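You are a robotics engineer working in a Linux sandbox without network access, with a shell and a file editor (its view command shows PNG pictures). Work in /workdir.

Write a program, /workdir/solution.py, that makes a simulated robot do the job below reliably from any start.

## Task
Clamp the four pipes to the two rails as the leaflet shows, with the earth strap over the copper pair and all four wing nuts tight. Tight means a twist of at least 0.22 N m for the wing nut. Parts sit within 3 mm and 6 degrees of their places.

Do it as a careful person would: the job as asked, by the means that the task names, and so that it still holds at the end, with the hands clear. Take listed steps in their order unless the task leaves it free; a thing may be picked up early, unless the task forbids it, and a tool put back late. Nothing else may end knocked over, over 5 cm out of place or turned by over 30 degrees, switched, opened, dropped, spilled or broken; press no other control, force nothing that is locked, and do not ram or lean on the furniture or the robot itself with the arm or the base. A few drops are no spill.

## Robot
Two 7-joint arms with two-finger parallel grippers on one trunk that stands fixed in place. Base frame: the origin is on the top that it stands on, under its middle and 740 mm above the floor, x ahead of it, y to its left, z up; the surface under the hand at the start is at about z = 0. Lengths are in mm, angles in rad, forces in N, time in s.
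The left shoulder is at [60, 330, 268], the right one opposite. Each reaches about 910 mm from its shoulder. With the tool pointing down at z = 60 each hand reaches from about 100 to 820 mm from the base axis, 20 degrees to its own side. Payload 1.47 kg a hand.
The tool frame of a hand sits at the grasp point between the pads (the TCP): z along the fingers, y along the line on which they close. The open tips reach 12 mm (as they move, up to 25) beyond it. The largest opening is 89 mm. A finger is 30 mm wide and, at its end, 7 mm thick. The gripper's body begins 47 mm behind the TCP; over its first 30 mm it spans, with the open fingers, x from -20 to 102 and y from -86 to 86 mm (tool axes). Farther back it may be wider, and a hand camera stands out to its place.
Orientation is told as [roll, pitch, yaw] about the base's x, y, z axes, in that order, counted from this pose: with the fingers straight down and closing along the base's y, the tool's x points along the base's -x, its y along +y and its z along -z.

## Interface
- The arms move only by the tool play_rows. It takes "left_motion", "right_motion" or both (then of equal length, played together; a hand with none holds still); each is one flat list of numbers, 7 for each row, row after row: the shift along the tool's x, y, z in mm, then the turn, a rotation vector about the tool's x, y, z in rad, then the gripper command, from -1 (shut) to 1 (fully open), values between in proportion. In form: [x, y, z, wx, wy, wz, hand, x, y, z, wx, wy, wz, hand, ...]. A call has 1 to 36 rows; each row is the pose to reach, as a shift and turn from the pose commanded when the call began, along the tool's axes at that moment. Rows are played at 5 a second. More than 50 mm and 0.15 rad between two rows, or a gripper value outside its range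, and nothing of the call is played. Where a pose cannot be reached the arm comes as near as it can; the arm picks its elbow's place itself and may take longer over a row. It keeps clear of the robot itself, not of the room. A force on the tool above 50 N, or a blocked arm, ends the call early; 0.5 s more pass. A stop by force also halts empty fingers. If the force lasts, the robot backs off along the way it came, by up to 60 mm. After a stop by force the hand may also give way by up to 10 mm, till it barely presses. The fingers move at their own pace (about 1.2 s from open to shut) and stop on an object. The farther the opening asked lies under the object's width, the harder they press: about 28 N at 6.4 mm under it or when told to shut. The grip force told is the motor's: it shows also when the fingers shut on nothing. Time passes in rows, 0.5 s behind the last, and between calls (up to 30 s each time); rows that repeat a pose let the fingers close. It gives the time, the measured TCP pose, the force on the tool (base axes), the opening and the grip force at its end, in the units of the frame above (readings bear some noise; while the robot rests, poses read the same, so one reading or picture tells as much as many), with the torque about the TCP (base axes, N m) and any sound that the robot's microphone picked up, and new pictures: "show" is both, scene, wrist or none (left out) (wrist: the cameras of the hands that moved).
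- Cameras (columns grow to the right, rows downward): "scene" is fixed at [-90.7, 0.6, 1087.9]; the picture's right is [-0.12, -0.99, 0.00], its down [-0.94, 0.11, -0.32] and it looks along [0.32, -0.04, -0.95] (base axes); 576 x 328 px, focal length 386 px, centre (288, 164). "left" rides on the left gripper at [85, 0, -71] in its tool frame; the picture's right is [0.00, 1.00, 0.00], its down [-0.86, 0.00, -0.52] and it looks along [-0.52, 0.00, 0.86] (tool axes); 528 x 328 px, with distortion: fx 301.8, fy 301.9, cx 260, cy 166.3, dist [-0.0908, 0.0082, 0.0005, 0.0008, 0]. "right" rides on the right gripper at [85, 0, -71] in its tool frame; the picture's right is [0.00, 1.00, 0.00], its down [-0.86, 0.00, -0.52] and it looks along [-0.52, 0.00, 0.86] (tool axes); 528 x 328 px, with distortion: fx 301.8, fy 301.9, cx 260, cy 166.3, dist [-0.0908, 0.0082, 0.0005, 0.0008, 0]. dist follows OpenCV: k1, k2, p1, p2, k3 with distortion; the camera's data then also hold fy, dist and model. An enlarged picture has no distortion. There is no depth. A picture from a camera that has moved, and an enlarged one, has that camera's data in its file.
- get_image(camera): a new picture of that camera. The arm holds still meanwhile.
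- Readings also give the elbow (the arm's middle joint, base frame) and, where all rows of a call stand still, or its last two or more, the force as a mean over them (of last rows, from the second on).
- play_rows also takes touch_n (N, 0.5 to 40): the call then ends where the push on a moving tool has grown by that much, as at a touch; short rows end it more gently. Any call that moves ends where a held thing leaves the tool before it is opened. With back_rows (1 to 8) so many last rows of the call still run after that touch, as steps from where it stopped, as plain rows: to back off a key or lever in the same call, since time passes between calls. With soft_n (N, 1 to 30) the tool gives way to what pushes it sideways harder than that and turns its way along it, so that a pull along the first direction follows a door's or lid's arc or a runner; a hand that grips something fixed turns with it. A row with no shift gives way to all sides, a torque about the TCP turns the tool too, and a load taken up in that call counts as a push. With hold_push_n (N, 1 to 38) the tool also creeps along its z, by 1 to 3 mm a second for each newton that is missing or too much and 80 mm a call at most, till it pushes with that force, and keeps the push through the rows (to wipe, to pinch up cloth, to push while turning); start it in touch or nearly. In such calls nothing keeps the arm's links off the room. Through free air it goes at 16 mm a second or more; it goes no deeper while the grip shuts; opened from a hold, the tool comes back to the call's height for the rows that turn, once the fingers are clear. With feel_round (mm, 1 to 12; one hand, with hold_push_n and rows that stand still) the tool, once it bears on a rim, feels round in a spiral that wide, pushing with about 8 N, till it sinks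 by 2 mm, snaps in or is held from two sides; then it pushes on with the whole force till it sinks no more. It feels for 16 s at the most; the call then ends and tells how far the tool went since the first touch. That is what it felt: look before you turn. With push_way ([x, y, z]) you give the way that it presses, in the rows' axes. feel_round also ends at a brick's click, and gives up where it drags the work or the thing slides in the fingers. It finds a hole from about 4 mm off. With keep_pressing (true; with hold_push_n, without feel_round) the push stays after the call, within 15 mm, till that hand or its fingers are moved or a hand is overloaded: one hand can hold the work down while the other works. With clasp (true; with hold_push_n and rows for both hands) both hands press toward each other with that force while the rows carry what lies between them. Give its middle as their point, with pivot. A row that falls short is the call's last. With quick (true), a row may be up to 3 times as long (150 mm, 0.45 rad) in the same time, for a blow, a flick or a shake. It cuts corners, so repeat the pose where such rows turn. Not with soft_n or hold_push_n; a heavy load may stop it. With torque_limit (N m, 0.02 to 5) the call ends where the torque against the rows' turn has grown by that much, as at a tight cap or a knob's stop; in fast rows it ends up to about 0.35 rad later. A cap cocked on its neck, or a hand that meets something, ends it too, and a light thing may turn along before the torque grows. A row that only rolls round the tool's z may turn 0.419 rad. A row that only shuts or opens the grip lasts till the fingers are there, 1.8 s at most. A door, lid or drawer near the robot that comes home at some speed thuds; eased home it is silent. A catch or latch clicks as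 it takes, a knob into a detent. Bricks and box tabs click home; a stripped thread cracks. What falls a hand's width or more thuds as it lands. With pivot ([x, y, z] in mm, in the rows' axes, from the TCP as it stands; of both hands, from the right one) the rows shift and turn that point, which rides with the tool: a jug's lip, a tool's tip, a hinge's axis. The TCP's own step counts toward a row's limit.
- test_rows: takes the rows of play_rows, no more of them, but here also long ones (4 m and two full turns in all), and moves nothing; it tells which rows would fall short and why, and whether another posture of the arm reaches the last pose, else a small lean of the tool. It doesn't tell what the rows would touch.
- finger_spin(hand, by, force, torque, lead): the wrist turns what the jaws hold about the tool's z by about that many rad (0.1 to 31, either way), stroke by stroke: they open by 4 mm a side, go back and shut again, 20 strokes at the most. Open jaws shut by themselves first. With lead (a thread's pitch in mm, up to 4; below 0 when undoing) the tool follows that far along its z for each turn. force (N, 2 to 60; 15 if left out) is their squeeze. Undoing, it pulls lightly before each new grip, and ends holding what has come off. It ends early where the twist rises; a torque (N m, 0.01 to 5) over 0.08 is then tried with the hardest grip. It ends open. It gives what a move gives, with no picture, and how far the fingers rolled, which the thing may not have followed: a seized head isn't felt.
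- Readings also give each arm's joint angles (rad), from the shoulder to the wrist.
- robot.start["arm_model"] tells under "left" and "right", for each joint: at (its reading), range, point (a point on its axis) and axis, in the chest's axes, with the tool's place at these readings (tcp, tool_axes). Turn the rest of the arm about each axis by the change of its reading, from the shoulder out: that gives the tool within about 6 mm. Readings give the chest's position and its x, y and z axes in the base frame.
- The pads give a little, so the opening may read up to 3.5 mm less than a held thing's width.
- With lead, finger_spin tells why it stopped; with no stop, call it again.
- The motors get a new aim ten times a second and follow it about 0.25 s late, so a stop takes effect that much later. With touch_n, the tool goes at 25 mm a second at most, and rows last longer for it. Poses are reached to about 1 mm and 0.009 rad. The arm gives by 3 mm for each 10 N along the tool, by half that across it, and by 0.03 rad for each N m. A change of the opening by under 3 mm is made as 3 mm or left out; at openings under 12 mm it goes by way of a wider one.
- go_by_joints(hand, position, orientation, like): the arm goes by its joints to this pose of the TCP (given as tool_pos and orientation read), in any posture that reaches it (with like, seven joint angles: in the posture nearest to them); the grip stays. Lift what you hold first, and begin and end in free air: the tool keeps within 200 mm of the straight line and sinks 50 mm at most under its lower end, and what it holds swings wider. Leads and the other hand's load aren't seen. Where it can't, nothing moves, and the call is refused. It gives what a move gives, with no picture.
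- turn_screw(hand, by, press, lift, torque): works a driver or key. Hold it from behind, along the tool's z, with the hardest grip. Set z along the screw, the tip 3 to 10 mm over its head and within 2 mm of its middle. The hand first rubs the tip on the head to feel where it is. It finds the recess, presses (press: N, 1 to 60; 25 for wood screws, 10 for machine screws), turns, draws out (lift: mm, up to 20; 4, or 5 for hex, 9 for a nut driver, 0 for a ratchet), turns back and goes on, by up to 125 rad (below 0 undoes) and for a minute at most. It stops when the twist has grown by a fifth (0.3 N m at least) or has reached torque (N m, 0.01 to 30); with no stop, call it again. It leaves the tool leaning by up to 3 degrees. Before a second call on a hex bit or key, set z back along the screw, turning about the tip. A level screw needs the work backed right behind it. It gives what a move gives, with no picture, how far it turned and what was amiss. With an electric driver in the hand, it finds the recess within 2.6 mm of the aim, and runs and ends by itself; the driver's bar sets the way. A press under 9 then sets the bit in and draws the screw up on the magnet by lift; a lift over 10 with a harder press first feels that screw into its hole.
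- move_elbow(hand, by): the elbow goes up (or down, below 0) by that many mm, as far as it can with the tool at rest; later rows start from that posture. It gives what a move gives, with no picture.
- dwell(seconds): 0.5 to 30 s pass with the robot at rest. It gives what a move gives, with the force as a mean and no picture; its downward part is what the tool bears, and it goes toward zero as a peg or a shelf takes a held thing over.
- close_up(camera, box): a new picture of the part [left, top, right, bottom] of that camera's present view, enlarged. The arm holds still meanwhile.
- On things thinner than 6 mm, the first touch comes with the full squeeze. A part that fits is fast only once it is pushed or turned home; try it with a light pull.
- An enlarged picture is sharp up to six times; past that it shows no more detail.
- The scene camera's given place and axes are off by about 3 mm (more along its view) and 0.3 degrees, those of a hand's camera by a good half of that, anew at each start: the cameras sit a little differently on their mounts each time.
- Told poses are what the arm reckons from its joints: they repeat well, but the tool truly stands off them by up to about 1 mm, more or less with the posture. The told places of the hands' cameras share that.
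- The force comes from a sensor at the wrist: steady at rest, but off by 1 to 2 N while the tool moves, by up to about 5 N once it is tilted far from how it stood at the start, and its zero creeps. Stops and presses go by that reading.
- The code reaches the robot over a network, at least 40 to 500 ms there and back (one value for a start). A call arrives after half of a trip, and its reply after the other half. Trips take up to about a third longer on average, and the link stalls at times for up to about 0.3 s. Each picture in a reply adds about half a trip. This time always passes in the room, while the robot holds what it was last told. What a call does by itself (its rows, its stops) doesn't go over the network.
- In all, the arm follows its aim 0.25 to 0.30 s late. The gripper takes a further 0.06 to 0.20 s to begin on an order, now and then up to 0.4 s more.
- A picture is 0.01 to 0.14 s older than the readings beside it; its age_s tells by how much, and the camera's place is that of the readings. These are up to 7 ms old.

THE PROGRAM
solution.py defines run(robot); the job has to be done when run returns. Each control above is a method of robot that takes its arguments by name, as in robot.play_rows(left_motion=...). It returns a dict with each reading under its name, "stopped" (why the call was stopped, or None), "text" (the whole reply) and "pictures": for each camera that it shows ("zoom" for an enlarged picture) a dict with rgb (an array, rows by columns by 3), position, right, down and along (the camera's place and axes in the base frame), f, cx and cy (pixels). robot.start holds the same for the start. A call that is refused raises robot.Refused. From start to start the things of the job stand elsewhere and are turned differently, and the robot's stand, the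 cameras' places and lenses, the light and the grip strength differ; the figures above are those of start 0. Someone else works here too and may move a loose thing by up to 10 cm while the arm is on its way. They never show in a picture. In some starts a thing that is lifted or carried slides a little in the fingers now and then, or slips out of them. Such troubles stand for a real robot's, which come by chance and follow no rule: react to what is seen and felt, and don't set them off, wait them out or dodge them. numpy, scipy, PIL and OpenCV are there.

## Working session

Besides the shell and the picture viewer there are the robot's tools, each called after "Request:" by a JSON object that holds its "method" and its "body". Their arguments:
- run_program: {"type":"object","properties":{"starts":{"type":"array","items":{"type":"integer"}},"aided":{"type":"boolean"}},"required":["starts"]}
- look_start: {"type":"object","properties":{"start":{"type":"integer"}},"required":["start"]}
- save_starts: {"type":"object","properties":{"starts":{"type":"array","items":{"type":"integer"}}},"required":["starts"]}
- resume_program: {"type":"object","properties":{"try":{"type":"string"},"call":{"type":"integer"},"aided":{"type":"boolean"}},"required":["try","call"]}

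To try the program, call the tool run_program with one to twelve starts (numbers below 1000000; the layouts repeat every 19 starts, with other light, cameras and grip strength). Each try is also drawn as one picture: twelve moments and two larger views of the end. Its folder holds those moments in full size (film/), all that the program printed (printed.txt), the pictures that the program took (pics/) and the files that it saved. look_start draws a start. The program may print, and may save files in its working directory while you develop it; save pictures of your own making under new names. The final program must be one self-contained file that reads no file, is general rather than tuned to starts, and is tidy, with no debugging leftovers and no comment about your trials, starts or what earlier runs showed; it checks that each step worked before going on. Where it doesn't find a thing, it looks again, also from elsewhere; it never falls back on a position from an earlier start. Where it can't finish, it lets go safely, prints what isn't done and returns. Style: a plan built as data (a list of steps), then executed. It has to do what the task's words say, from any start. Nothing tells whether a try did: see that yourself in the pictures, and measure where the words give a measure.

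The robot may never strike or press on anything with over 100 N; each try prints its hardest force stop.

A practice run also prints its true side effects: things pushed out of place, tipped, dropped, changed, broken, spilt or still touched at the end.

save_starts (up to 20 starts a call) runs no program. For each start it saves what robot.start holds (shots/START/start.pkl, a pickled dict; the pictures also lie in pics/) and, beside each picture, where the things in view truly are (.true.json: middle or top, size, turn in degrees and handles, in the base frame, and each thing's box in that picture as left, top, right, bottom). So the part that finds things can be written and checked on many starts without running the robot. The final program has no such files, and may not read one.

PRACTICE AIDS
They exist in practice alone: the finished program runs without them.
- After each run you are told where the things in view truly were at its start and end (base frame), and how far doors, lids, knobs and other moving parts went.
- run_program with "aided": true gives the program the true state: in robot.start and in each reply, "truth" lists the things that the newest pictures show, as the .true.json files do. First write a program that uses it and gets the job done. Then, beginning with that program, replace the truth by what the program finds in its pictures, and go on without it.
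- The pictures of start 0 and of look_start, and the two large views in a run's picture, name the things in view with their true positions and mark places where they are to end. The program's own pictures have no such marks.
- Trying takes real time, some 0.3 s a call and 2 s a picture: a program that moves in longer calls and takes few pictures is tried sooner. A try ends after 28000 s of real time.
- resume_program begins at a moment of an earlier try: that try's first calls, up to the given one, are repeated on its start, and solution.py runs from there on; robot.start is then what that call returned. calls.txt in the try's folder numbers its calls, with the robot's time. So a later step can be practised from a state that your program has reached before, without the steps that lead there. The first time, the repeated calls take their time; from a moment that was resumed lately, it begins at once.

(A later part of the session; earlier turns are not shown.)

```bash
cd /workdir; ls; wc -l src/*.py solution.py; cat tmp/mk.sh; cat dev/e22.py; cat dev/log.py
```

```text
dev
pics
runs
shots
solution.py
src
src_033
src_036
src_048
src_053
src_061
src_067
start0
tmp
    97 src/a_core.py
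    78 src/b_kin.py
   203 src/c_arm.py
   225 src/d_shapes.py
   169 src/e_vision.py
   324 src/f_find.py
   279 src/g_room.py
   299 src/h_grasp.py
   711 src/i_job.py
   102 src/j_plan.py
  2670 solution.py
  5157 total
#!/bin/bash
cd /workdir; for f in src/[a-z]_*.py; do python3 -c "import sys;print(open('$f').read().rstrip()+'\n\n')"; done | python3 -c "import sys;print(sys.stdin.read().rstrip())" > solution.py
for f in "$@"; do cat dev/$f.py >> solution.py; done
python3 -c "compile(open('solution.py').read(),'s','exec')"; wc -l solution.py

# only the parts that lie near a column are fetched and put on a free spot
def _run(robot):
    plan=make_plan(); place=Workplace(robot,[s.kind for s in plan if s.fetch]); place.survey()
    hard=[(p.kind,p.middle) for p in place.room.loose if p.quality>SURE and min(a.radius(p.middle) for a in place.arms)<132]
    for kind,at in hard:
        step=next(s for s in plan if s.kind is kind)
        others=[p.middle for p in place.known(kind) if np.linalg.norm(p.middle-at)>12]
        place.refused,place.detours,missing,t0=[],Counter(),None,_S['clock']
        for n in range(8):
            try:
                if missing: m,missing=missing,None; place.search(m.kind,m.near)
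                arm=next((a for a in place.arms if a.load),None)
                if not arm:
                    mine=[p for p in place.known(kind) if not any(np.linalg.norm(p.middle-o)<12 for o in others)]
                    if not mine: raise Missing('lost',kind,at)
                    if min(a.radius(mine[0].middle) for a in place.arms)>170: break
                    arm=place.take(step,mine[0]).arm
                if arm.load: place.set_down(arm,arm); break
            except Trouble as t:
                print('trouble',t); missing=t if isinstance(t,Missing) else None
        else: n='FAILED'
        print('RESULT',kind.name,at.round(),n,round(_S['clock']-t0)); _print('RESULT',kind.name,at[:2].round(),n,round(_S['clock']-t0))
    for arm in place.arms: place.withdraw(arm)


# ---- development instrumentation ----
import pickle, time as _time
np.set_printoptions(precision=1, suppress=True, linewidth=220)
_S = dict(clock=0, n=0, truth=[], last=None)
_print = print
_LOG = open('log.txt', 'w', buffering=1)
def L(*a): _print(f"[{_S['clock']:.0f}|{_S['n']}]", *a, file=_LOG)
import sys, traceback, faulthandler, resource
faulthandler.enable(file=_LOG)
def print(*a): (_print(traceback.format_exc()[-700:]) if sys.exc_info()[1] and not isinstance(sys.exc_info()[1], Trouble) else None); L('PRINT', *a); (_print(str(a[0])[:90]) if str(a[0]).startswith('stopped') else None)
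def P(T): return f"{T[:3,3]} b{heading(T):.0f} l{lean(T):.0f}"
def six(v): return np.r_[v[:3], np.degrees(v[3:])]
class Spy:
    def __init__(s, r): s.r = r; s.start = r.start; s.Refused = r.Refused
    def __getattr__(s, n):
        def f(**k):
            _S['n'] += 1
            try: d = getattr(s.r, n)(**k)
            except s.Refused as e:
                _S['n'] -= 1
                (L('   REFUSED', n, str(e)[:150]) if 'found no way' not in str(e) else None); raise
            _S['clock'] = d.get('clock', _S['clock']); _S['last'] = d
            if d.get('truth'):
                t = d['truth']; _S['truth'] = t.get('things', t) if isinstance(t, dict) else t
            ex = [l for l in d['text'].split('\n') if l and not l.startswith(('left_', 'right_', 'clock', 'chest'))]
            if n == 'test_rows':
                if 'every row is' not in d['text']: L('   test', ' '.join(ex)[:300])
            elif n not in ('close_up', 'get_image'):
                side = k.get('hand') or ('left' if 'left_motion' in k else 'right')
                o = {a: b for a, b in k.items() if a in ('touch_n', 'hold_push_n', 'torque_limit', 'feel_round')}
                ex = [e.replace('the force on the tool changed by as much as was asked','touch').replace('stopped in row','st').split('; the ')[0][:100] for e in ex if 'joints allow' not in e and 'stops so far' not in e and 'arm so far' not in e]
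                if any('leant' in e or 'blocked' in e for e in ex): L('PRINT LEANT:', ex[0], d[side+'_joint angles'])
                if o or ex or VERBOSE: L('   ', n[:4], side[0], o or '', np.array(d[side+'_tool_pos']), 'F', np.array(d[side+'_ft_force']), 'Tz', d[side+'_torque'][2], 'w', d[side+'_opening'], 'q7', d[side+'_joint angles'][6], ex or '')
            return d
        return f
VERBOSE = False
_pics = []
def _wrap(owner, name, before=None, after=None):
    g = owner[name] if isinstance(owner, dict) else getattr(owner, name)
    static = not isinstance(owner, dict) and isinstance(owner.__dict__[name], staticmethod)
    def f(*a, **k):
        b = before(*a, **k) if before else None
        r = g(*a, **k)
        if after: after(r, b, *a, **k)
        return r
    if isinstance(owner, dict): owner[name] = f
    else: setattr(owner, name, staticmethod(f) if static else f)
def _true(kind, p):
    c = [t for t in _S['truth'] if t['name'].split()[0] == kind.name.split()[0] and t['name'].split()[-1] == kind.name.split()[-1]]
    if not c: return ''
    t = min(c, key=lambda t: np.linalg.norm(p-t['centre'])); return f"true {p-t['centre']} y{t['yaw']} t{t['tilt']}"
def _shot(r, b, arm, *a, **k):
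    _S['pic'] = r; _pics.append(dict(n=_S['n'], side=arm.side, pic=_S['last']['pictures']['zoom'], opening=arm.opening, mount=arm.mount, load=arm.load and (arm.load.kind.name, arm.load.place)))
def _draw(tag, shape, place, others=()):
    p = _S['pic']; im = p.rgb.copy()
    for u, v in p.pixels(outline(p, shape, place, others)[0]): cv2.circle(im, (int(u*8), int(v*8)), 6, (255, 0, 255), -1, cv2.LINE_AA, 3)
    _pics[-1].update(tag=tag, place=place); cv2.imwrite(f"v{_S['n']:04d}_{tag}.jpg", im[:, :, ::-1])
_wrap(Arm, 'photo', after=_shot)
_wrap(Workplace, 'take_in', lambda *a, **k: MEM and L('rss', resource.getrusage(resource.RUSAGE_SELF).ru_maxrss//1000, round(_time.process_time())))
MEM = False
_wrap(Workplace, 'calibrate', after=lambda r, b, s, arm: L('cal', arm.side, six(between(np.eye(4), arm.mount)), P(s.plates[arm]) if arm in s.plates else None))
_wrap(Workplace, 'survey', after=lambda r, b, s: L('survey', '; '.join(f"{p.kind.name} {p.middle[:2].round()} {p.quality:.2f}" for p in sorted(s.room.loose, key=lambda p: (p.kind.name, -p.quality)))))
def _ins(r, b, s, arm, part): L('inspect', part.kind.name, part.middle, 'moved', part.middle-b, f'q{part.quality:.2f} up{part.place[2,2]:.2f}', _true(part.kind, part.middle)); _draw('insp', part.kind.shape, part.place)
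_wrap(Workplace, 'inspect', lambda s, arm, part: part.middle, _ins)
_wrap(Workplace, 'pick', lambda s, part, g: L('PICK', part.kind.name, g.arm.side, 'w', g.grip.width, P(g.tool), f'cost {g.cost:.1f}', 'direct' if g.direct else 'relay'))
_wrap(Workplace, 'push', lambda s, part, g: L('PUSH', part.kind.name, g.arm.side, part.middle, P(g.tool), 'by', g.push, f'cost {g.cost:.1f}'))
_wrap(globals(), 'slip_out', after=lambda r, b, arm, space: r and L('  SLIPPED OUT to', P(arm.aim)))
def _ml(r, b, arm): L('  load', six(between(b, arm.load.place)), f'borne {r:.2f} w{arm.opening}', _true(arm.load.kind, moved(arm.tool@arm.load.place, arm.load.kind.shape.middle))); _draw('load', arm.load.kind.shape, _S['pic'].tool@arm.load.place)
_wrap(Workplace, 'measure_load', lambda arm: arm.load.place, _ml)
_wrap(Workplace, 'search', lambda s, kind, near, **k: L('SEARCH', kind.name, near, k), lambda r, b, s, kind, near, **k: L('found', '; '.join(f'{p.middle[:2].round()} q{p.quality:.2f} u{p.place[2,2]:.1f}' for p in s.room.loose if p.kind is kind and p.quality > 0.5)))
_wrap(Workplace, 'set_down', after=lambda r, b, s, arm, *a: L('SET DOWN', s.room.loose[-1].middle))
_wrap(Workplace, 'send', after=lambda r, b, s, arm, goal, *a: r or L('  NO WAY', arm.side, P(goal), 'from', P(arm.aim), arm.joints.tolist()))
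def _fit(r, b, pictures, shape, place, *a, **k):
    _S['fit'] = r
STUD_END = Shape([mark(circle(3.15, 0, 0, 0)), block((0, 1), span(1), (-30, -29), OTHER, False)], 1)
def _st(r, b, picture, tip): L('  stud', r[0]-tip, f'{r[1]:.2f}'); _draw('stud', STUD_END, shift(*r[0]))
_wrap(globals(), 'find_stud_end', after=_st)
_wrap(globals(), 'fit', after=_fit)
def _cf(r, b, place, arm, step, seat):
    p = place.room.mounted[-1]; L('  confirm', six(between(seat, p.place)), f"{_S['fit'][1]:.2f}", _true(p.kind, moved(seat, p.kind.shape.middle))); _draw('conf', p.kind.shape, p.place)
_wrap(globals(), 'confirm', lambda place, arm, step, seat: L(f'  seated {over_seat(arm, seat):.1f}', arm.force), _cf)
_wrap(globals(), 'lower', after=lambda r, b, arm, seat, h, **k: L('  lowered', f'over {over_seat(arm, seat):.1f} (from {h:.1f})', (arm.carried-seat)[:2,3]))
def _fn(r, b, place, arm, nut, seat): L('  nut', six(between(seat, nut.place)), f"{_S['fit'][1]:.2f}", _true(NUT, nut.middle)); _draw('nut', NUT.shape, nut.place)
_wrap(globals(), 'find_nut', after=_fn)
import io, base64, zlib
def _named():
    d = {k: v for k, v in globals().items() if isinstance(v, (Kind, Shape))}
    d.update({k+'.shape': v.shape for k, v in d.items() if isinstance(v, Kind)})
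    d.update({f'{k.name}.g{i}': g for k, gs in GRIPS.items() for i, g in enumerate(gs)})
    return d
def _save(r, b, place, step):
    names = {id(v): k for k, v in _named().items()}
    class Pk(pickle.Pickler):
        def persistent_id(s, o): return 'robot' if isinstance(o, Spy) else (o.__name__ if isinstance(o, type) and o.__name__ in globals() and globals()[o.__name__] is o and not o.__module__.startswith(('scipy', 'numpy')) else names.get(id(o)))
    place.done = getattr(place, 'done', len(place.room.mounted) - 1) + 1
    place.room.key = place.room.last_space = None
    f = io.BytesIO(); Pk(f).dump((place, _S['n']))
    open(f'state{place.done:02d}_{_S["n"]}.bin', 'wb').write(base64.b64encode(zlib.compress(f.getvalue())))
_wrap(globals(), 'carry_out', after=_save)
_wrap(Workplace, 'survey', after=lambda r, b, s: _save(r, b, s, None))
def _resume(text, extra=0, count=99):
    global Workplace, make_plan
    mp, W = make_plan, Workplace
    def load(robot, kinds):
        names = {**globals(), **_named(), 'robot': robot, 'Workplace': W}
        class Un(pickle.Unpickler):
            def persistent_load(s, k): return names[k]
        place, _S['n'] = Un(io.BytesIO(zlib.decompress(base64.b64decode(text)))).load()
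        W.survey = lambda s: None
        for a in place.arms: a.chain.clockwise = np.sign(a.chain.axes[6] @ a.chain.tool[:3, 2])
        place.arms[1].other, place.arms[0].other = place.arms
        for k in ('mishaps', 'losses', 'phantoms'): setattr(place, k, getattr(place, k, []))
        place.done += extra
        place.kinds = kinds; del _S['plan'][:place.done]; del _S['plan'][count:]
        globals()['Workplace'] = W
        return place
    def plan(): _S['plan'] = mp(); return _S['plan']
    Workplace, make_plan = load, plan
_run = run
def run(robot):
    try: _run(Spy(robot))
    finally:
        L('END cpu', _time.process_time(), 'rss', resource.getrusage(resource.RUSAGE_SELF).ru_maxrss//1000); _print('end', _S['clock'], _S['n'])
        if KEEP: pickle.dump(_pics, open('pics.pkl', 'wb'))
KEEP = True
def _sp(r, b, pictures, kind, spot, room):
    L('  perched', kind.name, 'at', moved(inverse(room.fixtures[-1][1]), spot)[:2], len(pictures), 'views:', moved(inverse(room.fixtures[-1][1]), r.middle), r.place[2,:3], f'q{r.quality:.2f}'); _draw('perch', kind.shape, r.place)
_wrap(globals(), 'sight_perched', after=_sp)

_lo = look_over
def look_over(place, step):
    global fit
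    f0, out = fit, []
    def f1(pictures, shape, pl, *a, **k):
        r = f0(pictures, shape, pl, *a, **k); out.append(f'{r[1]:.2f}/{distance(r[0], pl):.1f}'); return r
    fit = f1
    try: _lo(place, step)
    finally: fit = f0; L('LOOK', ' '.join(out))

_td0 = turn_down
def turn_down(arm, first, sector, height, idle):
    p0, out = arm.play, []
    def p1(path, *a, **k):
        r = p0(path, *a, **k)
        if len(path) == 2 and not k: out.append(f'{arm.torque[2]-idle:.2f}' + (f'/w{arm.opening}' if arm.opening > 4.4 else ''))
        return r
    arm.play = p1
    try: _td0(arm, first, sector, height, idle)
    finally: del arm.play; L('TWIST', len(out), ' '.join(out[-12:]), 'gf', _S['last'][arm.side+'_finger_force'])
```

```bash
cd /workdir; cat src/a_core.py src/b_kin.py src/c_arm.py
```

```text
"""Clamp four pipes to two rails: saddles, pipes, tops, earth strap, wing nuts.

Lengths are in mm and angles in degrees unless a name says otherwise. A pose is a 4 x 4 matrix.
"""
from collections import Counter
from contextlib import suppress
from dataclasses import dataclass, replace
from functools import lru_cache
from itertools import product

import cv2
import numpy as np
from scipy.optimize import least_squares
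from scipy.spatial.transform import Rotation

# ---------------------------------------------------------------------------------------------
# Poses
# ---------------------------------------------------------------------------------------------


def pose(position=(0, 0, 0), axes=np.eye(3)):
    matrix = np.eye(4)
    matrix[:3, :3], matrix[:3, 3] = axes, position
    return matrix


def shift(x=0.0, y=0.0, z=0.0):
    return pose((x, y, z))


@lru_cache(2048)
def turn(axis, angle):
    return pose(axes=Rotation.from_euler(axis, angle, degrees=True).as_matrix())


def nudge(six):
    """The pose of a shift and a rotation vector (rad)."""
    return pose(six[:3], Rotation.from_rotvec(six[3:]).as_matrix())


def inverse(matrix):
    return pose(-matrix[:3, :3].T @ matrix[:3, 3], matrix[:3, :3].T)


def moved(matrix, points):
    return np.asarray(points) @ np.swapaxes(matrix[..., :3, :3], -1, -2) + (
        matrix[:3, 3] if matrix.ndim == 2 else matrix[..., None, :3, 3])


def between(a, b):
    """Shift and rotation vector (rad) that lead from pose a to pose b, in a's axes."""
    step = inverse(a) @ b
    return np.r_[step[:3, 3], Rotation.from_matrix(step[:3, :3]).as_rotvec()]


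def distance(a, b):
    return float(np.linalg.norm(a[:3, 3] - b[:3, 3]))


def angle_between(a, b):
    return float(np.degrees(np.linalg.norm(between(a, b)[3:])))


def heading(matrix):
    return float(np.degrees(np.arctan2(matrix[1, 0], matrix[0, 0])))


def unit(vectors):
    return vectors / (np.linalg.norm(vectors, axis=-1, keepdims=True) + 1e-12)


def downward(position, bearing, pitch=0.0):
    """Tool pose with the fingers down, the camera toward bearing and the camera tipped up by pitch."""
    return shift(*position) @ turn('z', bearing) @ turn('y', -pitch) @ turn('x', 180)


def raised(matrix, height):
    return shift(z=height) @ matrix


def lean(tools):
    """How far the fingers point away from straight down."""
    return np.degrees(np.arccos(np.clip(-np.asarray(tools)[..., 2, 2], -1, 1)))


class Trouble(Exception):
    """A step didn't work."""


class Missing(Trouble):
    """A part isn't where it should be."""

    def __init__(self, message, kind, near):
        super().__init__(message)
        self.kind, self.near = kind, near


# ---------------------------------------------------------------------------------------------
# Kinematics
# ---------------------------------------------------------------------------------------------

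WRIST_LENGTH = 247


def turned_over(joints):
    """The side to which the wrist is turned over in each posture, or 0."""
    return np.sign(joints[..., 4]) * (np.abs(joints[..., 4]) > 2.2)


class Chain:
    """Forward and inverse kinematics of one arm, for many postures at once."""

    def __init__(self, start, side):
        model = start['arm_model'][side]
        chest = pose(start['chest position'], np.array(start['chest axes'], float).T)
        self.at, self.limits = np.array(model['at']), np.array(model['range'])
        self.points = moved(chest, model['point'])
        self.axes = unit(np.array(model['axis']) @ chest[:3, :3].T)
        self.tool = chest @ pose(model['tcp'], Rotation.from_matrix(np.array(model['tool_axes']).T).as_matrix())
        self.skew = np.cross(np.eye(3)[None], self.axes[:, None])
        self.shoulder, self.clockwise = self.points[0], np.sign(self.axes[6] @ self.tool[:3, 2])

    def forward(self, joints):
        """Tool poses, and a point and the axis of each joint."""
        count = len(joints)
        axes, offset = np.tile(np.eye(3), (count, 1, 1)), np.zeros((count, 3))
        points, directions = np.empty((count, 7, 3)), np.empty((count, 7, 3))
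        for i, skew in enumerate(self.skew):
            points[:, i], directions[:, i] = axes @ self.points[i] + offset, axes @ self.axes[i]
            angle = (joints[:, i] - self.at[i])[:, None, None]
            axes = axes @ (np.eye(3) + np.sin(angle) * skew + (1 - np.cos(angle)) * (skew @ skew))
            offset = points[:, i] - axes @ self.points[i]
        tools = np.tile(np.eye(4), (count, 1, 1))
        tools[:, :3, :3], tools[:, :3, 3] = axes @ self.tool[:3, :3], axes @ self.tool[:3, 3] + offset
        return tools, points, directions

    def postures(self, goals, like=None):
        """Postures with the elbow up that reach the goals, and which of them do.

        Near the shoulder the wrist is turned over, so that the arm folds less; or it is as in the postures like.
        """
        goals = np.asarray(goals).reshape(-1, 4, 4)
        wrist = goals[:, :3, 3] - WRIST_LENGTH * goals[:, :3, 2] - self.shoulder
        bearings = np.arctan2(wrist[:, 1], wrist[:, 0]) * np.sign(self.axes[0, 2])
        joints, reached = np.zeros((len(goals), 7)), np.zeros(len(goals), bool)
        for twist, over in ((0, 0), (1.3, 0), (-1.3, 0), (2.85, 1), (-2.85, -1)):
            left = ~reached & (np.linalg.norm(wrist, axis=1) < (240 if over and like is None else 780))
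            left &= ((abs(twist) != 1.3) | (lean(goals) > 25)) & (like is None or turned_over(like) == over)
            if left.any():
                seed = (0.4 * over, -0.3, -0.6 * over, 2.6, twist, -0.8, 0) if over else (0, 0, 0, 2.0, twist, 1.1, 0)
                joints[left], found = self.solve(goals[left], seed + np.outer(bearings[left], np.eye(7)[0]))
                reached[left] = found & (turned_over(joints[left]) == over)
        return joints, reached

    def solve(self, goals, seeds):
        """Postures near the seeds that reach the goals, and which of them do."""
        goals, joints = np.asarray(goals), np.array(seeds, float)
        held = np.arange(len(joints)), np.where(turned_over(joints), 4, 2)
        for _ in range(30):
            tools, points, directions = self.forward(joints)
            twist = Rotation.from_matrix(goals[:, :3, :3] @ tools[:, :3, :3].transpose(0, 2, 1)).as_rotvec()
            error = np.c_[(goals[:, :3, 3] - tools[:, :3, 3]) / 200, twist]
            if np.abs(error).max() < 1e-4:
                break
            jacobian = np.concatenate([np.cross(directions, tools[:, None, :3, 3] - points) / 200, directions], 2)
            jacobian[held] = 0
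            square = jacobian.transpose(0, 2, 1) @ jacobian + 2e-3 * np.eye(6)
            step = (jacobian @ np.linalg.solve(square, error[..., None]))[..., 0]
            joints += step * np.minimum(1, 0.5 / (np.abs(step).max(1, keepdims=True) + 1e-9))
            joints[:, :6] = np.clip(joints[:, :6], self.limits[:6, 0], self.limits[:6, 1])
            joints[:, 6] = (joints[:, 6] + np.pi) % (2 * np.pi) - np.pi
        within = np.abs(joints[:, 6]) < self.limits[6, 1] - 0.05
        return joints, (np.linalg.norm(error, axis=1) < 3e-3) & within


# ---------------------------------------------------------------------------------------------
# One arm with its gripper and camera
# ---------------------------------------------------------------------------------------------

FULL_OPENING = 88.8
LEVEL = turn('y', 180)
CAMERA = pose((85, 0, -71), np.array([[0, 1, 0], [-0.856, 0, -0.517], [-0.517, 0, 0.856]]).T)
CAMERA[:3, :3] = Rotation.from_matrix(CAMERA[:3, :3]).as_matrix()
CAMERA_PITCH, CAMERA_FOCAL, CAMERA_SIZE = 31.1, 301.8, np.array([528, 328])
CAMERA_CENTRE = np.array([260, 166.3])


def tip_length(opening):
    """How far the finger tips reach beyond the TCP."""
    return np.sqrt(55 ** 2 - (opening / 2 - 8.93) ** 2) - 30.04


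class Picture:
    """A picture without distortion, with the pose of its camera and of the tool that carries it."""

    def __init__(self, data, opening, mount=np.eye(4)):
        axes = Rotation.from_matrix(np.array([data['right'], data['down'], data['along']]).T).as_matrix()
        self.rgb = np.ascontiguousarray(data['rgb'][..., :3])
        self.told, self.opening, self.covers = pose(data['position'], axes), opening, {}
        self.camera, self.tool = self.told @ mount, self.told @ inverse(CAMERA)
        self.focal, self.centre = data['f'], np.array([data['cx'], data['cy']]) - 0.5
        self.size = np.array(self.rgb.shape[1::-1])

    @property
    def eye(self):
        return self.camera[:3, 3]

    def local(self, points):
        return (points - self.eye) @ self.camera[:3, :3]

    def pixels(self, points):
        local = self.local(points)
        return self.focal * local[..., :2] / np.maximum(local[..., 2:], 1) + self.centre

    def rays(self, pixels):
        flat = (np.asarray(pixels, float) - self.centre) / self.focal
        return np.concatenate([flat, np.ones_like(flat[..., :1])], -1) @ self.camera[:3, :3].T

    def at_height(self, pixels, height):
        rays = self.rays(pixels)
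        return self.eye + rays * (height - self.eye[2]) / rays[..., 2:]

    def contains(self, pixels, margin=0):
        return np.all((pixels >= margin) & (pixels <= self.size - 1 - margin), -1)

    def cover(self, shape, place):
        """The drawing of a thing that stays where it is."""
        key = shape, place.tobytes(), self.camera.tobytes()
        if key not in self.covers:
            self.covers[key] = shape.draw(self, place).astype(np.int16)
        return self.covers[key]

    def forget(self):
        """Free the memory of what has been worked out from the picture."""
        self.covers.clear()
        for name in ('tensor', 'distances'):
            vars(self).pop(name, None)

    def shown(self, things):
        """Those of the things that may come into the picture."""
        def inside(shape, place):
            local = self.local(moved(place, shape.middle))
            return np.all(np.abs(self.focal * local[:2] + (self.centre - self.size / 2) * local[2])
                          < self.size / 2 * local[2] + 1.5 * shape.radius * self.focal)
        return [thing for thing in things if inside(*thing)]


class Arm:
    def __init__(self, robot, side):
        self.robot, self.side, self.chain = robot, side, Chain(robot.start, side)
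        self.mount, self.load, self.other = np.eye(4), None, None
        x, y, _ = self.chain.shoulder
        self.parking = downward((x + 90, y + np.sign(y) * 560, 370), np.sign(y) * 81)
        self.read(robot.start)
        self.aim, self.grip = self.tool, FULL_OPENING

    def read(self, reply):
        def own(name):
            return reply[f'{self.side}_{name}']
        self.tool = pose(own('tool_pos'), Rotation.from_euler('xyz', own('orientation')).as_matrix()) @ LEVEL
        self.joints, self.opening = np.array(own('joint angles')), own('opening')
        self.force, self.torque = np.array(own('ft_force')), np.array(own('torque'))
        return reply

    def radius(self, point):
        return float(np.linalg.norm(point[:2] - self.chain.shoulder[:2]))

    def rows(self, path, grips):
        rows = np.c_[[between(self.aim, goal) for goal in path], np.clip(2 * np.array(grips) / FULL_OPENING - 1, -1, 1)]
        for last, row in zip(rows, rows[1:]):
            if last[3:6] @ row[3:6] < -4:
                row[3:6] -= 2 * np.pi * unit(row[3:6])
        return {f'{self.side}_motion': rows.ravel().tolist()}

    def verdict(self, path):
        try:
            return self.robot.test_rows(**self.rows(path, [self.grip] * len(path)))['text']
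        except self.robot.Refused:
            return ''

    def can(self, path):
        """Whether the arm can follow the poses without meeting its limits or the robot itself."""
        return 'every row is in reach' in self.verdict(path)

    def could(self, goal):
        """Whether any posture of the arm reaches the pose."""
        text = self.verdict([goal])
        return 'every row is in reach' in text or 'another posture' in text

    def check_load(self, stop):
        """Notice a load that has fallen, or that has turned and is held somehow else."""
        load, loosened = self.load, 'left the tool' in (stop or '')
        if load and loosened and self.opening >= 2:
            self.read(self.robot.play_rows(**self.rows([self.aim], [0])))
        if load and self.opening < 2:
            self.load = None
            raise Missing(f'the {load.kind.name} slipped out of the fingers', load.kind, self.tool[:3, 3])
        if load and (loosened or abs(self.opening - load.grip.width) > 4.5):
            load.known = False

    def jump(self, goal, like):
        """Go by the joints; tells whether the robot found a way."""
        angles = Rotation.from_matrix((goal @ LEVEL)[:3, :3]).as_euler('xyz')
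        try:
            reply = self.read(self.robot.go_by_joints(
                hand=self.side, position=goal[:3, 3].tolist(), orientation=angles.tolist(), like=list(map(float, like))))
        except self.robot.Refused:
            return False
        arrived = not reply['stopped'] and distance(self.tool, goal) < 4
        self.aim = goal if arrived else self.tool
        self.check_load(reply['stopped'])
        return arrived

    def play(self, path, grips=None, **options):
        """Play poses as rows; tells why the robot stopped, or None."""
        grips = grips or [self.grip] * len(path)
        self.grip = grips[-1]
        for first in range(0, len(path), 36):
            part = slice(first, first + 36)
            try:
                reply = self.read(self.robot.play_rows(**self.rows(path[part], grips[part]), **options))
            except self.robot.Refused as refusal:
                raise Trouble(f'the robot refused a move: {refusal}') from refusal
            stop = reply['stopped'] or ('out of reach' if 'out of reach' in reply['text'] else None)
            self.aim = self.tool if stop or 'hold_push_n' in options else path[part][-1]
            self.check_load(stop)
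            if stop:
                return stop
        return None

    def line(self, goal, step=45.0, start=None):
        """Poses along the straight way to the goal."""
        start = self.aim if start is None else start
        way = between(start, goal)
        count = int(max(1, np.ceil(np.linalg.norm(way[:3]) / step), np.ceil(np.linalg.norm(way[3:]) / 0.14)))
        return [start @ nudge(way * (i + 1) / count) for i in range(count)]

    def go(self, goal, step=45.0, **options):
        return self.play(self.line(goal, step), **options)

    def press(self, path, force, **options):
        """Play poses while pushing straight down."""
        return self.play(path, hold_push_n=force, push_way=(-self.aim[2, :3]).tolist(), **options)

    @property
    def carried(self):
        if not self.load.known:
            raise Trouble(f'the {self.load.kind.name} has turned in the fingers')
        return self.tool @ self.load.place

    def set_grip(self, opening):
        return self.play([self.aim], [opening])

    def photo(self, box=(0, 0, *CAMERA_SIZE)):
        reply = self.robot.close_up(camera=self.side, box=[int(v) for v in box])
        picture = Picture(reply['pictures']['zoom'], self.opening, self.mount)
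        self.tool = picture.tool
        return picture

    def photo_of(self, points, margin):
        """An enlarged picture that holds the points, with a margin in mm."""
        local = moved(inverse(self.tool @ CAMERA), points)
        flat = local[:, :2] / local[:, 2:]
        flat = flat * (1 - 0.085 * np.minimum(1.2, (flat ** 2).sum(1, keepdims=True)))
        low, high = CAMERA_FOCAL * flat.min(0) + CAMERA_CENTRE, CAMERA_FOCAL * flat.max(0) + CAMERA_CENTRE
        size = high - low + 2 * margin * CAMERA_FOCAL / local[:, 2].mean()
        size = CAMERA_SIZE * np.clip((size / CAMERA_SIZE).max(), 1 / 6, 1)
        corner = np.clip((low + high - size) / 2, 0, CAMERA_SIZE - size)
        return self.photo(np.round([*corner, *(corner + size)]))


def viewpoint(target, bearing, reach, pitch=CAMERA_PITCH, above=0.0):
    """Tool pose from which the camera sees the target at that distance, so many degrees above the picture's middle."""
    tool = downward((0, 0, 0), bearing, pitch)
    seen = moved(tool @ CAMERA @ turn('x', above), [0, 0, reach])
    return shift(*(np.asarray(target) - seen)) @ tool
```

Request:
{"method": "run_program", "body": {"starts": [152,171,190,209,153,156,160,164]}}

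```text
start 152: the program ran to its end; ended at 595 s after 292 calls; force stops 0; side effects: none; picture: runs/070_start152/film.png
truly, at the start (base frame, mm): small clamp top middle [332.0, -246.0, 11.0], turned 52.0 degrees; hot copper pipe middle [340.0, 203.0, 17.0], turned -90.0 degrees; small clamp saddle middle [230.0, -254.0, 11.0], turned 99.0 degrees; small clamp top middle [41.0, -119.0, 11.0], turned 77.0 degrees; cold copper pipe middle [340.0, 253.0, 17.0], turned -90.0 degrees; large clamp saddle middle [177.0, -467.0, 14.0], turned 122.0 degrees; large clamp top middle [374.0, -441.0, 13.0], turned -74.0 degrees; waste pipe middle [340.0, 308.0, 22.0], turned -90.0 degrees; large clamp saddle middle [248.0, -374.0, 14.0], turned -88.0 degrees; large clamp top middle [442.0, -229.0, 13.0], turned 57.0 degrees; waste pipe middle [340.0, 369.0, 22.0], turned -90.0 degrees; wing nut middle [421.0, 158.0, 7.0], turned -168.0 degrees; wing nut middle [83.0, -11.0, 7.0], turned -56.0 degrees; wing nut middle [451.0, 27.0, 7.0], turned 34.0 degrees; wing nut middle [29.0, -238.0, 7.0], turned 116.0 degrees; leaflet middle [630.0, 4.0, 133.0], turned -80.0 degrees
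truly, at the end (base frame, mm): small clamp saddle middle [145.0, -122.0, 11.0], turned 8.0 degrees; small clamp top middle [332.0, -246.0, 11.0], turned 52.0 degrees; hot copper pipe middle [340.0, 203.0, 17.0], turned -90.0 degrees; small clamp saddle middle [230.0, -254.0, 11.0], turned 99.0 degrees; small clamp top middle [41.0, -119.0, 11.0], turned 77.0 degrees; cold copper pipe middle [340.0, 253.0, 17.0], turned -90.0 degrees; large clamp saddle middle [177.0, -467.0, 14.0], turned 122.0 degrees; large clamp top middle [374.0, -441.0, 13.0], turned -74.0 degrees; waste pipe middle [340.0, 308.0, 22.0], turned -90.0 degrees; large clamp saddle middle [248.0, -374.0, 14.0], turned -88.0 degrees; large clamp top middle [442.0, -229.0, 13.0], turned 57.0 degrees; waste pipe middle [340.0, 369.0, 22.0], turned -90.0 degrees; earth strap middle [180.0, 234.0, 10.0], turned -71.0 degrees; wing nut middle [421.0, 158.0, 7.0], turned -168.0 degrees; wing nut middle [83.0, -11.0, 7.0], turned -56.0 degrees; wing nut middle [451.0, 27.0, 7.0], turned 34.0 degrees
RESULT wing nut [  27. -238.] 4 508
end 595.0 292

start 171: the program ran to its end; ended at 240 s after 141 calls; force stops 0; side effects: none; picture: runs/070_start171/film.png
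truly, at the start (base frame, mm): small clamp saddle middle [145.0, -122.0, 11.0], turned 8.0 degrees; small clamp top middle [332.0, -246.0, 11.0], turned 52.0 degrees; hot copper pipe middle [340.0, 203.0, 17.0], turned -90.0 degrees; small clamp saddle middle [230.0, -254.0, 11.0], turned 99.0 degrees; small clamp top middle [41.0, -119.0, 11.0], turned 77.0 degrees; cold copper pipe middle [340.0, 253.0, 17.0], turned -90.0 degrees; large clamp top middle [374.0, -441.0, 13.0], turned -74.0 degrees; waste pipe middle [340.0, 308.0, 22.0], turned -90.0 degrees; large clamp saddle middle [248.0, -374.0, 14.0], turned -88.0 degrees; large clamp top middle [442.0, -229.0, 13.0], turned 57.0 degrees; waste pipe middle [340.0, 369.0, 22.0], turned -90.0 degrees; earth strap middle [180.0, 234.0, 10.0], turned -71.0 degrees; wing nut middle [421.0, 158.0, 7.0], turned -168.0 degrees; wing nut middle [83.0, -11.0, 7.0], turned -56.0 degrees; wing nut middle [451.0, 27.0, 7.0], turned 34.0 degrees; leaflet middle [630.0, 4.0, 133.0], turned -80.0 degrees
truly, at the end (base frame, mm): small clamp saddle middle [145.0, -122.0, 11.0], turned 8.0 degrees; small clamp top middle [332.0, -246.0, 11.0], turned 52.0 degrees; hot copper pipe middle [340.0, 203.0, 17.0], turned -90.0 degrees; small clamp saddle middle [230.0, -254.0, 11.0], turned 99.0 degrees; small clamp top middle [41.0, -119.0, 11.0], turned 77.0 degrees; cold copper pipe middle [340.0, 253.0, 17.0], turned -90.0 degrees; large clamp saddle middle [177.0, -467.0, 14.0], turned 122.0 degrees; large clamp top middle [374.0, -441.0, 13.0], turned -74.0 degrees; waste pipe middle [340.0, 308.0, 22.0], turned -90.0 degrees; large clamp saddle middle [248.0, -374.0, 14.0], turned -88.0 degrees; large clamp top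 middle [442.0, -229.0, 13.0], turned 57.0 degrees; waste pipe middle [340.0, 369.0, 22.0], turned -90.0 degrees; earth strap middle [180.0, 234.0, 10.0], turned -71.0 degrees; wing nut middle [421.0, 158.0, 7.0], turned -168.0 degrees; wing nut middle [83.0, -11.0, 7.0], turned -56.0 degrees; wing nut middle [451.0, 27.0, 7.0], turned 34.0 degrees
RESULT wing nut [  28. -236.] 2 153
end 239.6 137

start 190: the program ran to its end; ended at 260 s after 170 calls; force stops 0; side effects: none; picture: runs/070_start190/film.png
truly, at the start (base frame, mm): small clamp top middle [332.0, -246.0, 11.0], turned 52.0 degrees; hot copper pipe middle [340.0, 203.0, 17.0], turned -90.0 degrees; small clamp saddle middle [230.0, -254.0, 11.0], turned 99.0 degrees; small clamp top middle [41.0, -119.0, 11.0], turned 77.0 degrees; cold copper pipe middle [340.0, 253.0, 17.0], turned -90.0 degrees; large clamp saddle middle [177.0, -467.0, 14.0], turned 122.0 degrees; large clamp top middle [375.0, -441.0, 13.0], turned -74.0 degrees; waste pipe middle [340.0, 308.0, 22.0], turned -90.0 degrees; large clamp saddle middle [248.0, -373.0, 14.0], turned -88.0 degrees; large clamp top middle [442.0, -229.0, 13.0], turned 57.0 degrees; waste pipe middle [340.0, 369.0, 22.0], turned -90.0 degrees; wing nut middle [421.0, 158.0, 7.0], turned -168.0 degrees; wing nut middle [451.0, 27.0, 7.0], turned 34.0 degrees; wing nut middle [29.0, -238.0, 7.0], turned 116.0 degrees; leaflet middle [630.0, 4.0, 133.0], turned -80.0 degrees; lock bolt middle [278.0, -714.0, 32.0], turned -90.0 degrees
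truly, at the end (base frame, mm): small clamp saddle middle [145.0, -121.0, 11.0], turned 8.0 degrees; small clamp top middle [332.0, -246.0, 11.0], turned 52.0 degrees; hot copper pipe middle [340.0, 203.0, 17.0], turned -90.0 degrees; small clamp saddle middle [230.0, -254.0, 11.0], turned 99.0 degrees; small clamp top middle [41.0, -119.0, 11.0], turned 77.0 degrees; cold copper pipe middle [340.0, 253.0, 17.0], turned -90.0 degrees; large clamp saddle middle [177.0, -467.0, 14.0], turned 122.0 degrees; large clamp top middle [375.0, -441.0, 13.0], turned -74.0 degrees; waste pipe middle [340.0, 308.0, 22.0], turned -90.0 degrees; large clamp saddle middle [248.0, -373.0, 14.0], turned -88.0 degrees; large clamp top middle [442.0, -229.0, 13.0], turned 57.0 degrees; waste pipe middle [340.0, 369.0, 22.0], turned -90.0 degrees; earth strap middle [180.0, 234.0, 10.0], turned -71.0 degrees; wing nut middle [421.0, 158.0, 7.0], turned -168.0 degrees; wing nut middle [451.0, 27.0, 7.0], turned 34.0 degrees; wing nut middle [519.0, 295.0, 11.0], turned 12.0 degrees
RESULT wing nut [  28. -237.] 1 179
end 260.5 159

start 209: the program ran to its end; ended at 192 s after 131 calls; force stops 0; side effects: none; picture: runs/070_start209/film.png
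truly, at the start (base frame, mm): small clamp top middle [332.0, -246.0, 11.0], turned 52.0 degrees; hot copper pipe middle [340.0, 203.0, 17.0], turned -90.0 degrees; small clamp saddle middle [230.0, -254.0, 11.0], turned 99.0 degrees; small clamp top middle [41.0, -119.0, 11.0], turned 77.0 degrees; cold copper pipe middle [340.0, 253.0, 17.0], turned -90.0 degrees; large clamp saddle middle [177.0, -467.0, 14.0], turned 122.0 degrees; large clamp top middle [374.0, -441.0, 13.0], turned -74.0 degrees; waste pipe middle [340.0, 308.0, 22.0], turned -90.0 degrees; large clamp saddle middle [248.0, -374.0, 14.0], turned -88.0 degrees; large clamp top middle [442.0, -229.0, 13.0], turned 57.0 degrees; waste pipe middle [340.0, 369.0, 22.0], turned -90.0 degrees; earth strap middle [180.0, 234.0, 10.0], turned -71.0 degrees; wing nut middle [421.0, 158.0, 7.0], turned -168.0 degrees; wing nut middle [451.0, 27.0, 7.0], turned 34.0 degrees; wing nut middle [29.0, -238.0, 7.0], turned 116.0 degrees; lock bolt middle [278.0, -714.0, 32.0], turned -90.0 degrees
truly, at the end (base frame, mm): small clamp saddle middle [145.0, -122.0, 11.0], turned 8.0 degrees; small clamp top middle [332.0, -246.0, 11.0], turned 52.0 degrees; hot copper pipe middle [340.0, 203.0, 17.0], turned -90.0 degrees; small clamp saddle middle [230.0, -254.0, 11.0], turned 99.0 degrees; small clamp top middle [41.0, -119.0, 11.0], turned 77.0 degrees; cold copper pipe middle [340.0, 253.0, 17.0], turned -90.0 degrees; large clamp saddle middle [177.0, -467.0, 14.0], turned 122.0 degrees; large clamp top middle [374.0, -441.0, 13.0], turned -74.0 degrees; waste pipe middle [340.0, 308.0, 22.0], turned -90.0 degrees; large clamp saddle middle [248.0, -374.0, 14.0], turned -88.0 degrees; large clamp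 top middle [442.0, -229.0, 13.0], turned 57.0 degrees; waste pipe middle [340.0, 369.0, 22.0], turned -90.0 degrees; earth strap middle [180.0, 234.0, 10.0], turned -71.0 degrees; wing nut middle [421.0, 158.0, 7.0], turned -168.0 degrees; wing nut middle [451.0, 27.0, 7.0], turned 34.0 degrees; wing nut middle [445.0, 482.0, 11.0], turned -149.0 degrees
RESULT wing nut [  29. -237.] 1 108
end 191.6 114

start 153: the program ran to its end; ended at 188 s after 126 calls; force stops 0; side effects: none; picture: runs/070_start153/film.png
truly, at the start (base frame, mm): small clamp saddle middle [116.0, 172.0, 11.0], turned 14.0 degrees; small clamp top middle [116.0, 45.0, 11.0], turned 92.0 degrees; hot copper pipe middle [340.0, 403.0, 17.0], turned -90.0 degrees; small clamp saddle middle [86.0, -111.0, 11.0], turned 77.0 degrees; small clamp top middle [469.0, -119.0, 11.0], turned 47.0 degrees; cold copper pipe middle [340.0, 453.0, 17.0], turned -90.0 degrees; large clamp saddle middle [383.0, -41.0, 14.0], turned 112.0 degrees; large clamp top middle [564.0, -143.0, 13.0], turned -96.0 degrees; waste pipe middle [340.0, 508.0, 22.0], turned -90.0 degrees; large clamp saddle middle [452.0, -278.0, 14.0], turned 135.0 degrees; large clamp top middle [253.0, -107.0, 13.0], turned 117.0 degrees; waste pipe middle [340.0, 569.0, 22.0], turned -90.0 degrees; earth strap middle [143.0, 450.0, 10.0], turned 166.0 degrees; wing nut middle [186.0, 579.0, 7.0], turned 67.0 degrees; wing nut middle [160.0, 306.0, 7.0], turned -8.0 degrees; wing nut middle [185.0, 103.0, 7.0], turned -147.0 degrees
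truly, at the end (base frame, mm): small clamp saddle middle [116.0, 172.0, 11.0], turned 14.0 degrees; small clamp top middle [116.0, 45.0, 11.0], turned 92.0 degrees; hot copper pipe middle [340.0, 403.0, 17.0], turned -90.0 degrees; small clamp saddle middle [86.0, -111.0, 11.0], turned 77.0 degrees; small clamp top middle [469.0, -119.0, 11.0], turned 47.0 degrees; cold copper pipe middle [340.0, 453.0, 17.0], turned -90.0 degrees; large clamp saddle middle [383.0, -41.0, 14.0], turned 112.0 degrees; large clamp top middle [564.0, -143.0, 13.0], turned -96.0 degrees; waste pipe middle [340.0, 508.0, 22.0], turned -90.0 degrees; large clamp saddle middle [452.0, -278.0, 14.0], turned 135.0 degrees; large clamp top middle [253.0, -107.0, 13.0], turned 117.0 degrees; waste pipe middle [340.0, 569.0, 22.0], turned -90.0 degrees; wing nut middle [532.0, 495.0, 6.0], turned 95.0 degrees; wing nut middle [185.0, 103.0, 7.0], turned -147.0 degrees; wing nut middle [478.0, -20.0, 7.0], turned -70.0 degrees; cone spring middle [215.0, 940.0, 12.0], turned -90.0 degrees
RESULT wing nut [157. 306.] 0 49
RESULT wing nut [137. 248.] 0 45
end 188.1 111

start 156: the program ran to its end; ended at 170 s after 89 calls; force stops 0; side effects: none; picture: runs/070_start156/film.png
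truly, at the start (base frame, mm): small clamp saddle middle [86.0, 109.0, 11.0], turned 177.0 degrees; small clamp top middle [244.0, -19.0, 11.0], turned 97.0 degrees; hot copper pipe middle [340.0, 403.0, 17.0], turned -90.0 degrees; small clamp top middle [186.0, -203.0, 11.0], turned -86.0 degrees; cold copper pipe middle [340.0, 453.0, 17.0], turned -90.0 degrees; large clamp saddle middle [140.0, -26.0, 14.0], turned -99.0 degrees; large clamp top middle [403.0, -199.0, 13.0], turned -85.0 degrees; waste pipe middle [340.0, 508.0, 22.0], turned -90.0 degrees; large clamp saddle middle [334.0, -250.0, 14.0], turned -114.0 degrees; large clamp top middle [527.0, -92.0, 13.0], turned -22.0 degrees; waste pipe middle [340.0, 569.0, 22.0], turned -90.0 degrees; earth strap middle [99.0, 559.0, 10.0], turned -8.0 degrees; wing nut middle [189.0, 449.0, 7.0], turned -67.0 degrees; wing nut middle [468.0, 254.0, 7.0], turned 159.0 degrees; wing nut middle [76.0, 222.0, 7.0], turned 93.0 degrees; leaflet middle [643.0, 188.0, 133.0], turned -86.0 degrees
truly, at the end (base frame, mm): small clamp saddle middle [86.0, 109.0, 11.0], turned 177.0 degrees; small clamp top middle [244.0, -19.0, 11.0], turned 97.0 degrees; hot copper pipe middle [340.0, 403.0, 17.0], turned -90.0 degrees; small clamp saddle middle [174.0, 213.0, 11.0], turned 149.0 degrees; small clamp top middle [186.0, -203.0, 11.0], turned -86.0 degrees; cold copper pipe middle [340.0, 453.0, 17.0], turned -90.0 degrees; large clamp saddle middle [140.0, -26.0, 14.0], turned -99.0 degrees; large clamp top middle [403.0, -199.0, 13.0], turned -85.0 degrees; waste pipe middle [340.0, 508.0, 22.0], turned -90.0 degrees; large clamp saddle middle [334.0, -250.0, 14.0], turned -114.0 degrees; large clamp top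 middle [527.0, -92.0, 13.0], turned -22.0 degrees; waste pipe middle [340.0, 569.0, 22.0], turned -90.0 degrees; earth strap middle [99.0, 559.0, 10.0], turned -8.0 degrees; wing nut middle [189.0, 449.0, 7.0], turned -67.0 degrees; wing nut middle [468.0, 254.0, 7.0], turned 159.0 degrees; wing nut middle [362.0, -45.0, 6.0], turned 152.0 degrees
RESULT wing nut [ 75. 222.] 0 66
end 169.9 89

start 160: the program ran to its end; ended at 173 s after 80 calls; force stops 0; side effects: pc nut0 on the floor; picture: runs/070_start160/film.png
truly, at the start (base frame, mm): small clamp saddle middle [196.0, -202.0, 11.0], turned -94.0 degrees; small clamp top middle [281.0, -536.0, 11.0], turned 137.0 degrees; hot copper pipe middle [340.0, 103.0, 17.0], turned -90.0 degrees; small clamp saddle middle [421.0, -578.0, 11.0], turned 156.0 degrees; small clamp top middle [450.0, -301.0, 11.0], turned -29.0 degrees; cold copper pipe middle [340.0, 153.0, 17.0], turned -90.0 degrees; large clamp saddle middle [220.0, -391.0, 14.0], turned 154.0 degrees; large clamp top middle [327.0, -359.0, 13.0], turned -75.0 degrees; waste pipe middle [340.0, 208.0, 22.0], turned -90.0 degrees; large clamp saddle middle [582.0, -450.0, 14.0], turned 40.0 degrees; large clamp top middle [415.0, -409.0, 13.0], turned -99.0 degrees; waste pipe middle [340.0, 269.0, 22.0], turned -90.0 degrees; earth strap middle [124.0, 112.0, 10.0], turned 136.0 degrees; leaflet middle [641.0, -96.0, 133.0], turned -90.0 degrees; lock bolt middle [278.0, -814.0, 32.0], turned -90.0 degrees; rail plug middle [390.0, -837.0, 23.0], turned -90.0 degrees
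truly, at the end (base frame, mm): small clamp saddle middle [196.0, -202.0, 11.0], turned -94.0 degrees; small clamp top middle [281.0, -536.0, 11.0], turned 137.0 degrees; hot copper pipe middle [340.0, 103.0, 17.0], turned -90.0 degrees; small clamp saddle middle [421.0, -578.0, 11.0], turned 156.0 degrees; small clamp top middle [450.0, -301.0, 11.0], turned -29.0 degrees; cold copper pipe middle [340.0, 153.0, 17.0], turned -90.0 degrees; large clamp saddle middle [220.0, -391.0, 14.0], turned 154.0 degrees; large clamp top middle [327.0, -359.0, 13.0], turned -75.0 degrees; waste pipe middle [340.0, 208.0, 22.0], turned -90.0 degrees; large clamp saddle middle [582.0, -450.0, 14.0], turned 40.0 degrees; large clamp top middle [415.0, -409.0, 13.0], turned -99.0 degrees; waste pipe middle [340.0, 269.0, 22.0], turned -90.0 degrees; earth strap middle [124.0, 112.0, 10.0], turned 136.0 degrees; wing nut middle [-204.0, -293.0, -733.0], turned 87.0 degrees; wing nut middle [93.0, -442.0, 7.0], turned -33.0 degrees; cone spring middle [215.0, 640.0, 12.0], turned -90.0 degrees
RESULT wing nut [  41. -230.] FAILED 50
RESULT wing nut [  94. -441.] FAILED 0
end 172.8 80

start 164: the program ran to its end; ended at 181 s after 102 calls; force stops 0; side effects: none; picture: runs/070_start164/film.png
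truly, at the start (base frame, mm): small clamp saddle middle [440.0, -332.0, 11.0], turned -50.0 degrees; small clamp top middle [299.0, -592.0, 11.0], turned -13.0 degrees; hot copper pipe middle [340.0, 103.0, 17.0], turned -90.0 degrees; small clamp saddle middle [318.0, -321.0, 11.0], turned -72.0 degrees; small clamp top middle [465.0, -187.0, 11.0], turned 104.0 degrees; cold copper pipe middle [340.0, 153.0, 17.0], turned -90.0 degrees; large clamp saddle middle [252.0, -359.0, 14.0], turned -89.0 degrees; large clamp top middle [115.0, -436.0, 13.0], turned 31.0 degrees; waste pipe middle [340.0, 208.0, 22.0], turned -90.0 degrees; large clamp saddle middle [253.0, -458.0, 14.0], turned -26.0 degrees; large clamp top middle [565.0, -404.0, 13.0], turned 79.0 degrees; waste pipe middle [340.0, 269.0, 22.0], turned -90.0 degrees; earth strap middle [82.0, 180.0, 10.0], turned -18.0 degrees; wing nut middle [172.0, -302.0, 7.0], turned 44.0 degrees; wing nut middle [118.0, -64.0, 7.0], turned -2.0 degrees; wing nut middle [85.0, -118.0, 7.0], turned 1.0 degrees
truly, at the end (base frame, mm): small clamp saddle middle [440.0, -332.0, 11.0], turned -50.0 degrees; small clamp top middle [299.0, -592.0, 11.0], turned -13.0 degrees; hot copper pipe middle [340.0, 103.0, 17.0], turned -90.0 degrees; small clamp saddle middle [318.0, -321.0, 11.0], turned -72.0 degrees; small clamp top middle [465.0, -187.0, 11.0], turned 104.0 degrees; cold copper pipe middle [340.0, 153.0, 17.0], turned -90.0 degrees; large clamp saddle middle [252.0, -359.0, 14.0], turned -89.0 degrees; large clamp top middle [441.0, -611.0, 13.0], turned 30.0 degrees; waste pipe middle [340.0, 208.0, 22.0], turned -90.0 degrees; large clamp saddle middle [253.0, -458.0, 14.0], turned -26.0 degrees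; large clamp top middle [565.0, -404.0, 13.0], turned 79.0 degrees; waste pipe middle [340.0, 269.0, 22.0], turned -90.0 degrees; earth strap middle [82.0, 180.0, 10.0], turned -18.0 degrees; wing nut middle [181.0, -35.0, 7.0], turned -173.0 degrees; wing nut middle [181.0, -203.0, 6.0], turned 55.0 degrees; wing nut middle [118.0, -64.0, 7.0], turned -2.0 degrees
RESULT wing nut [ 172. -303.] 2 51
RESULT large top [ 114. -436.] 0 31
end 181.0 102
```

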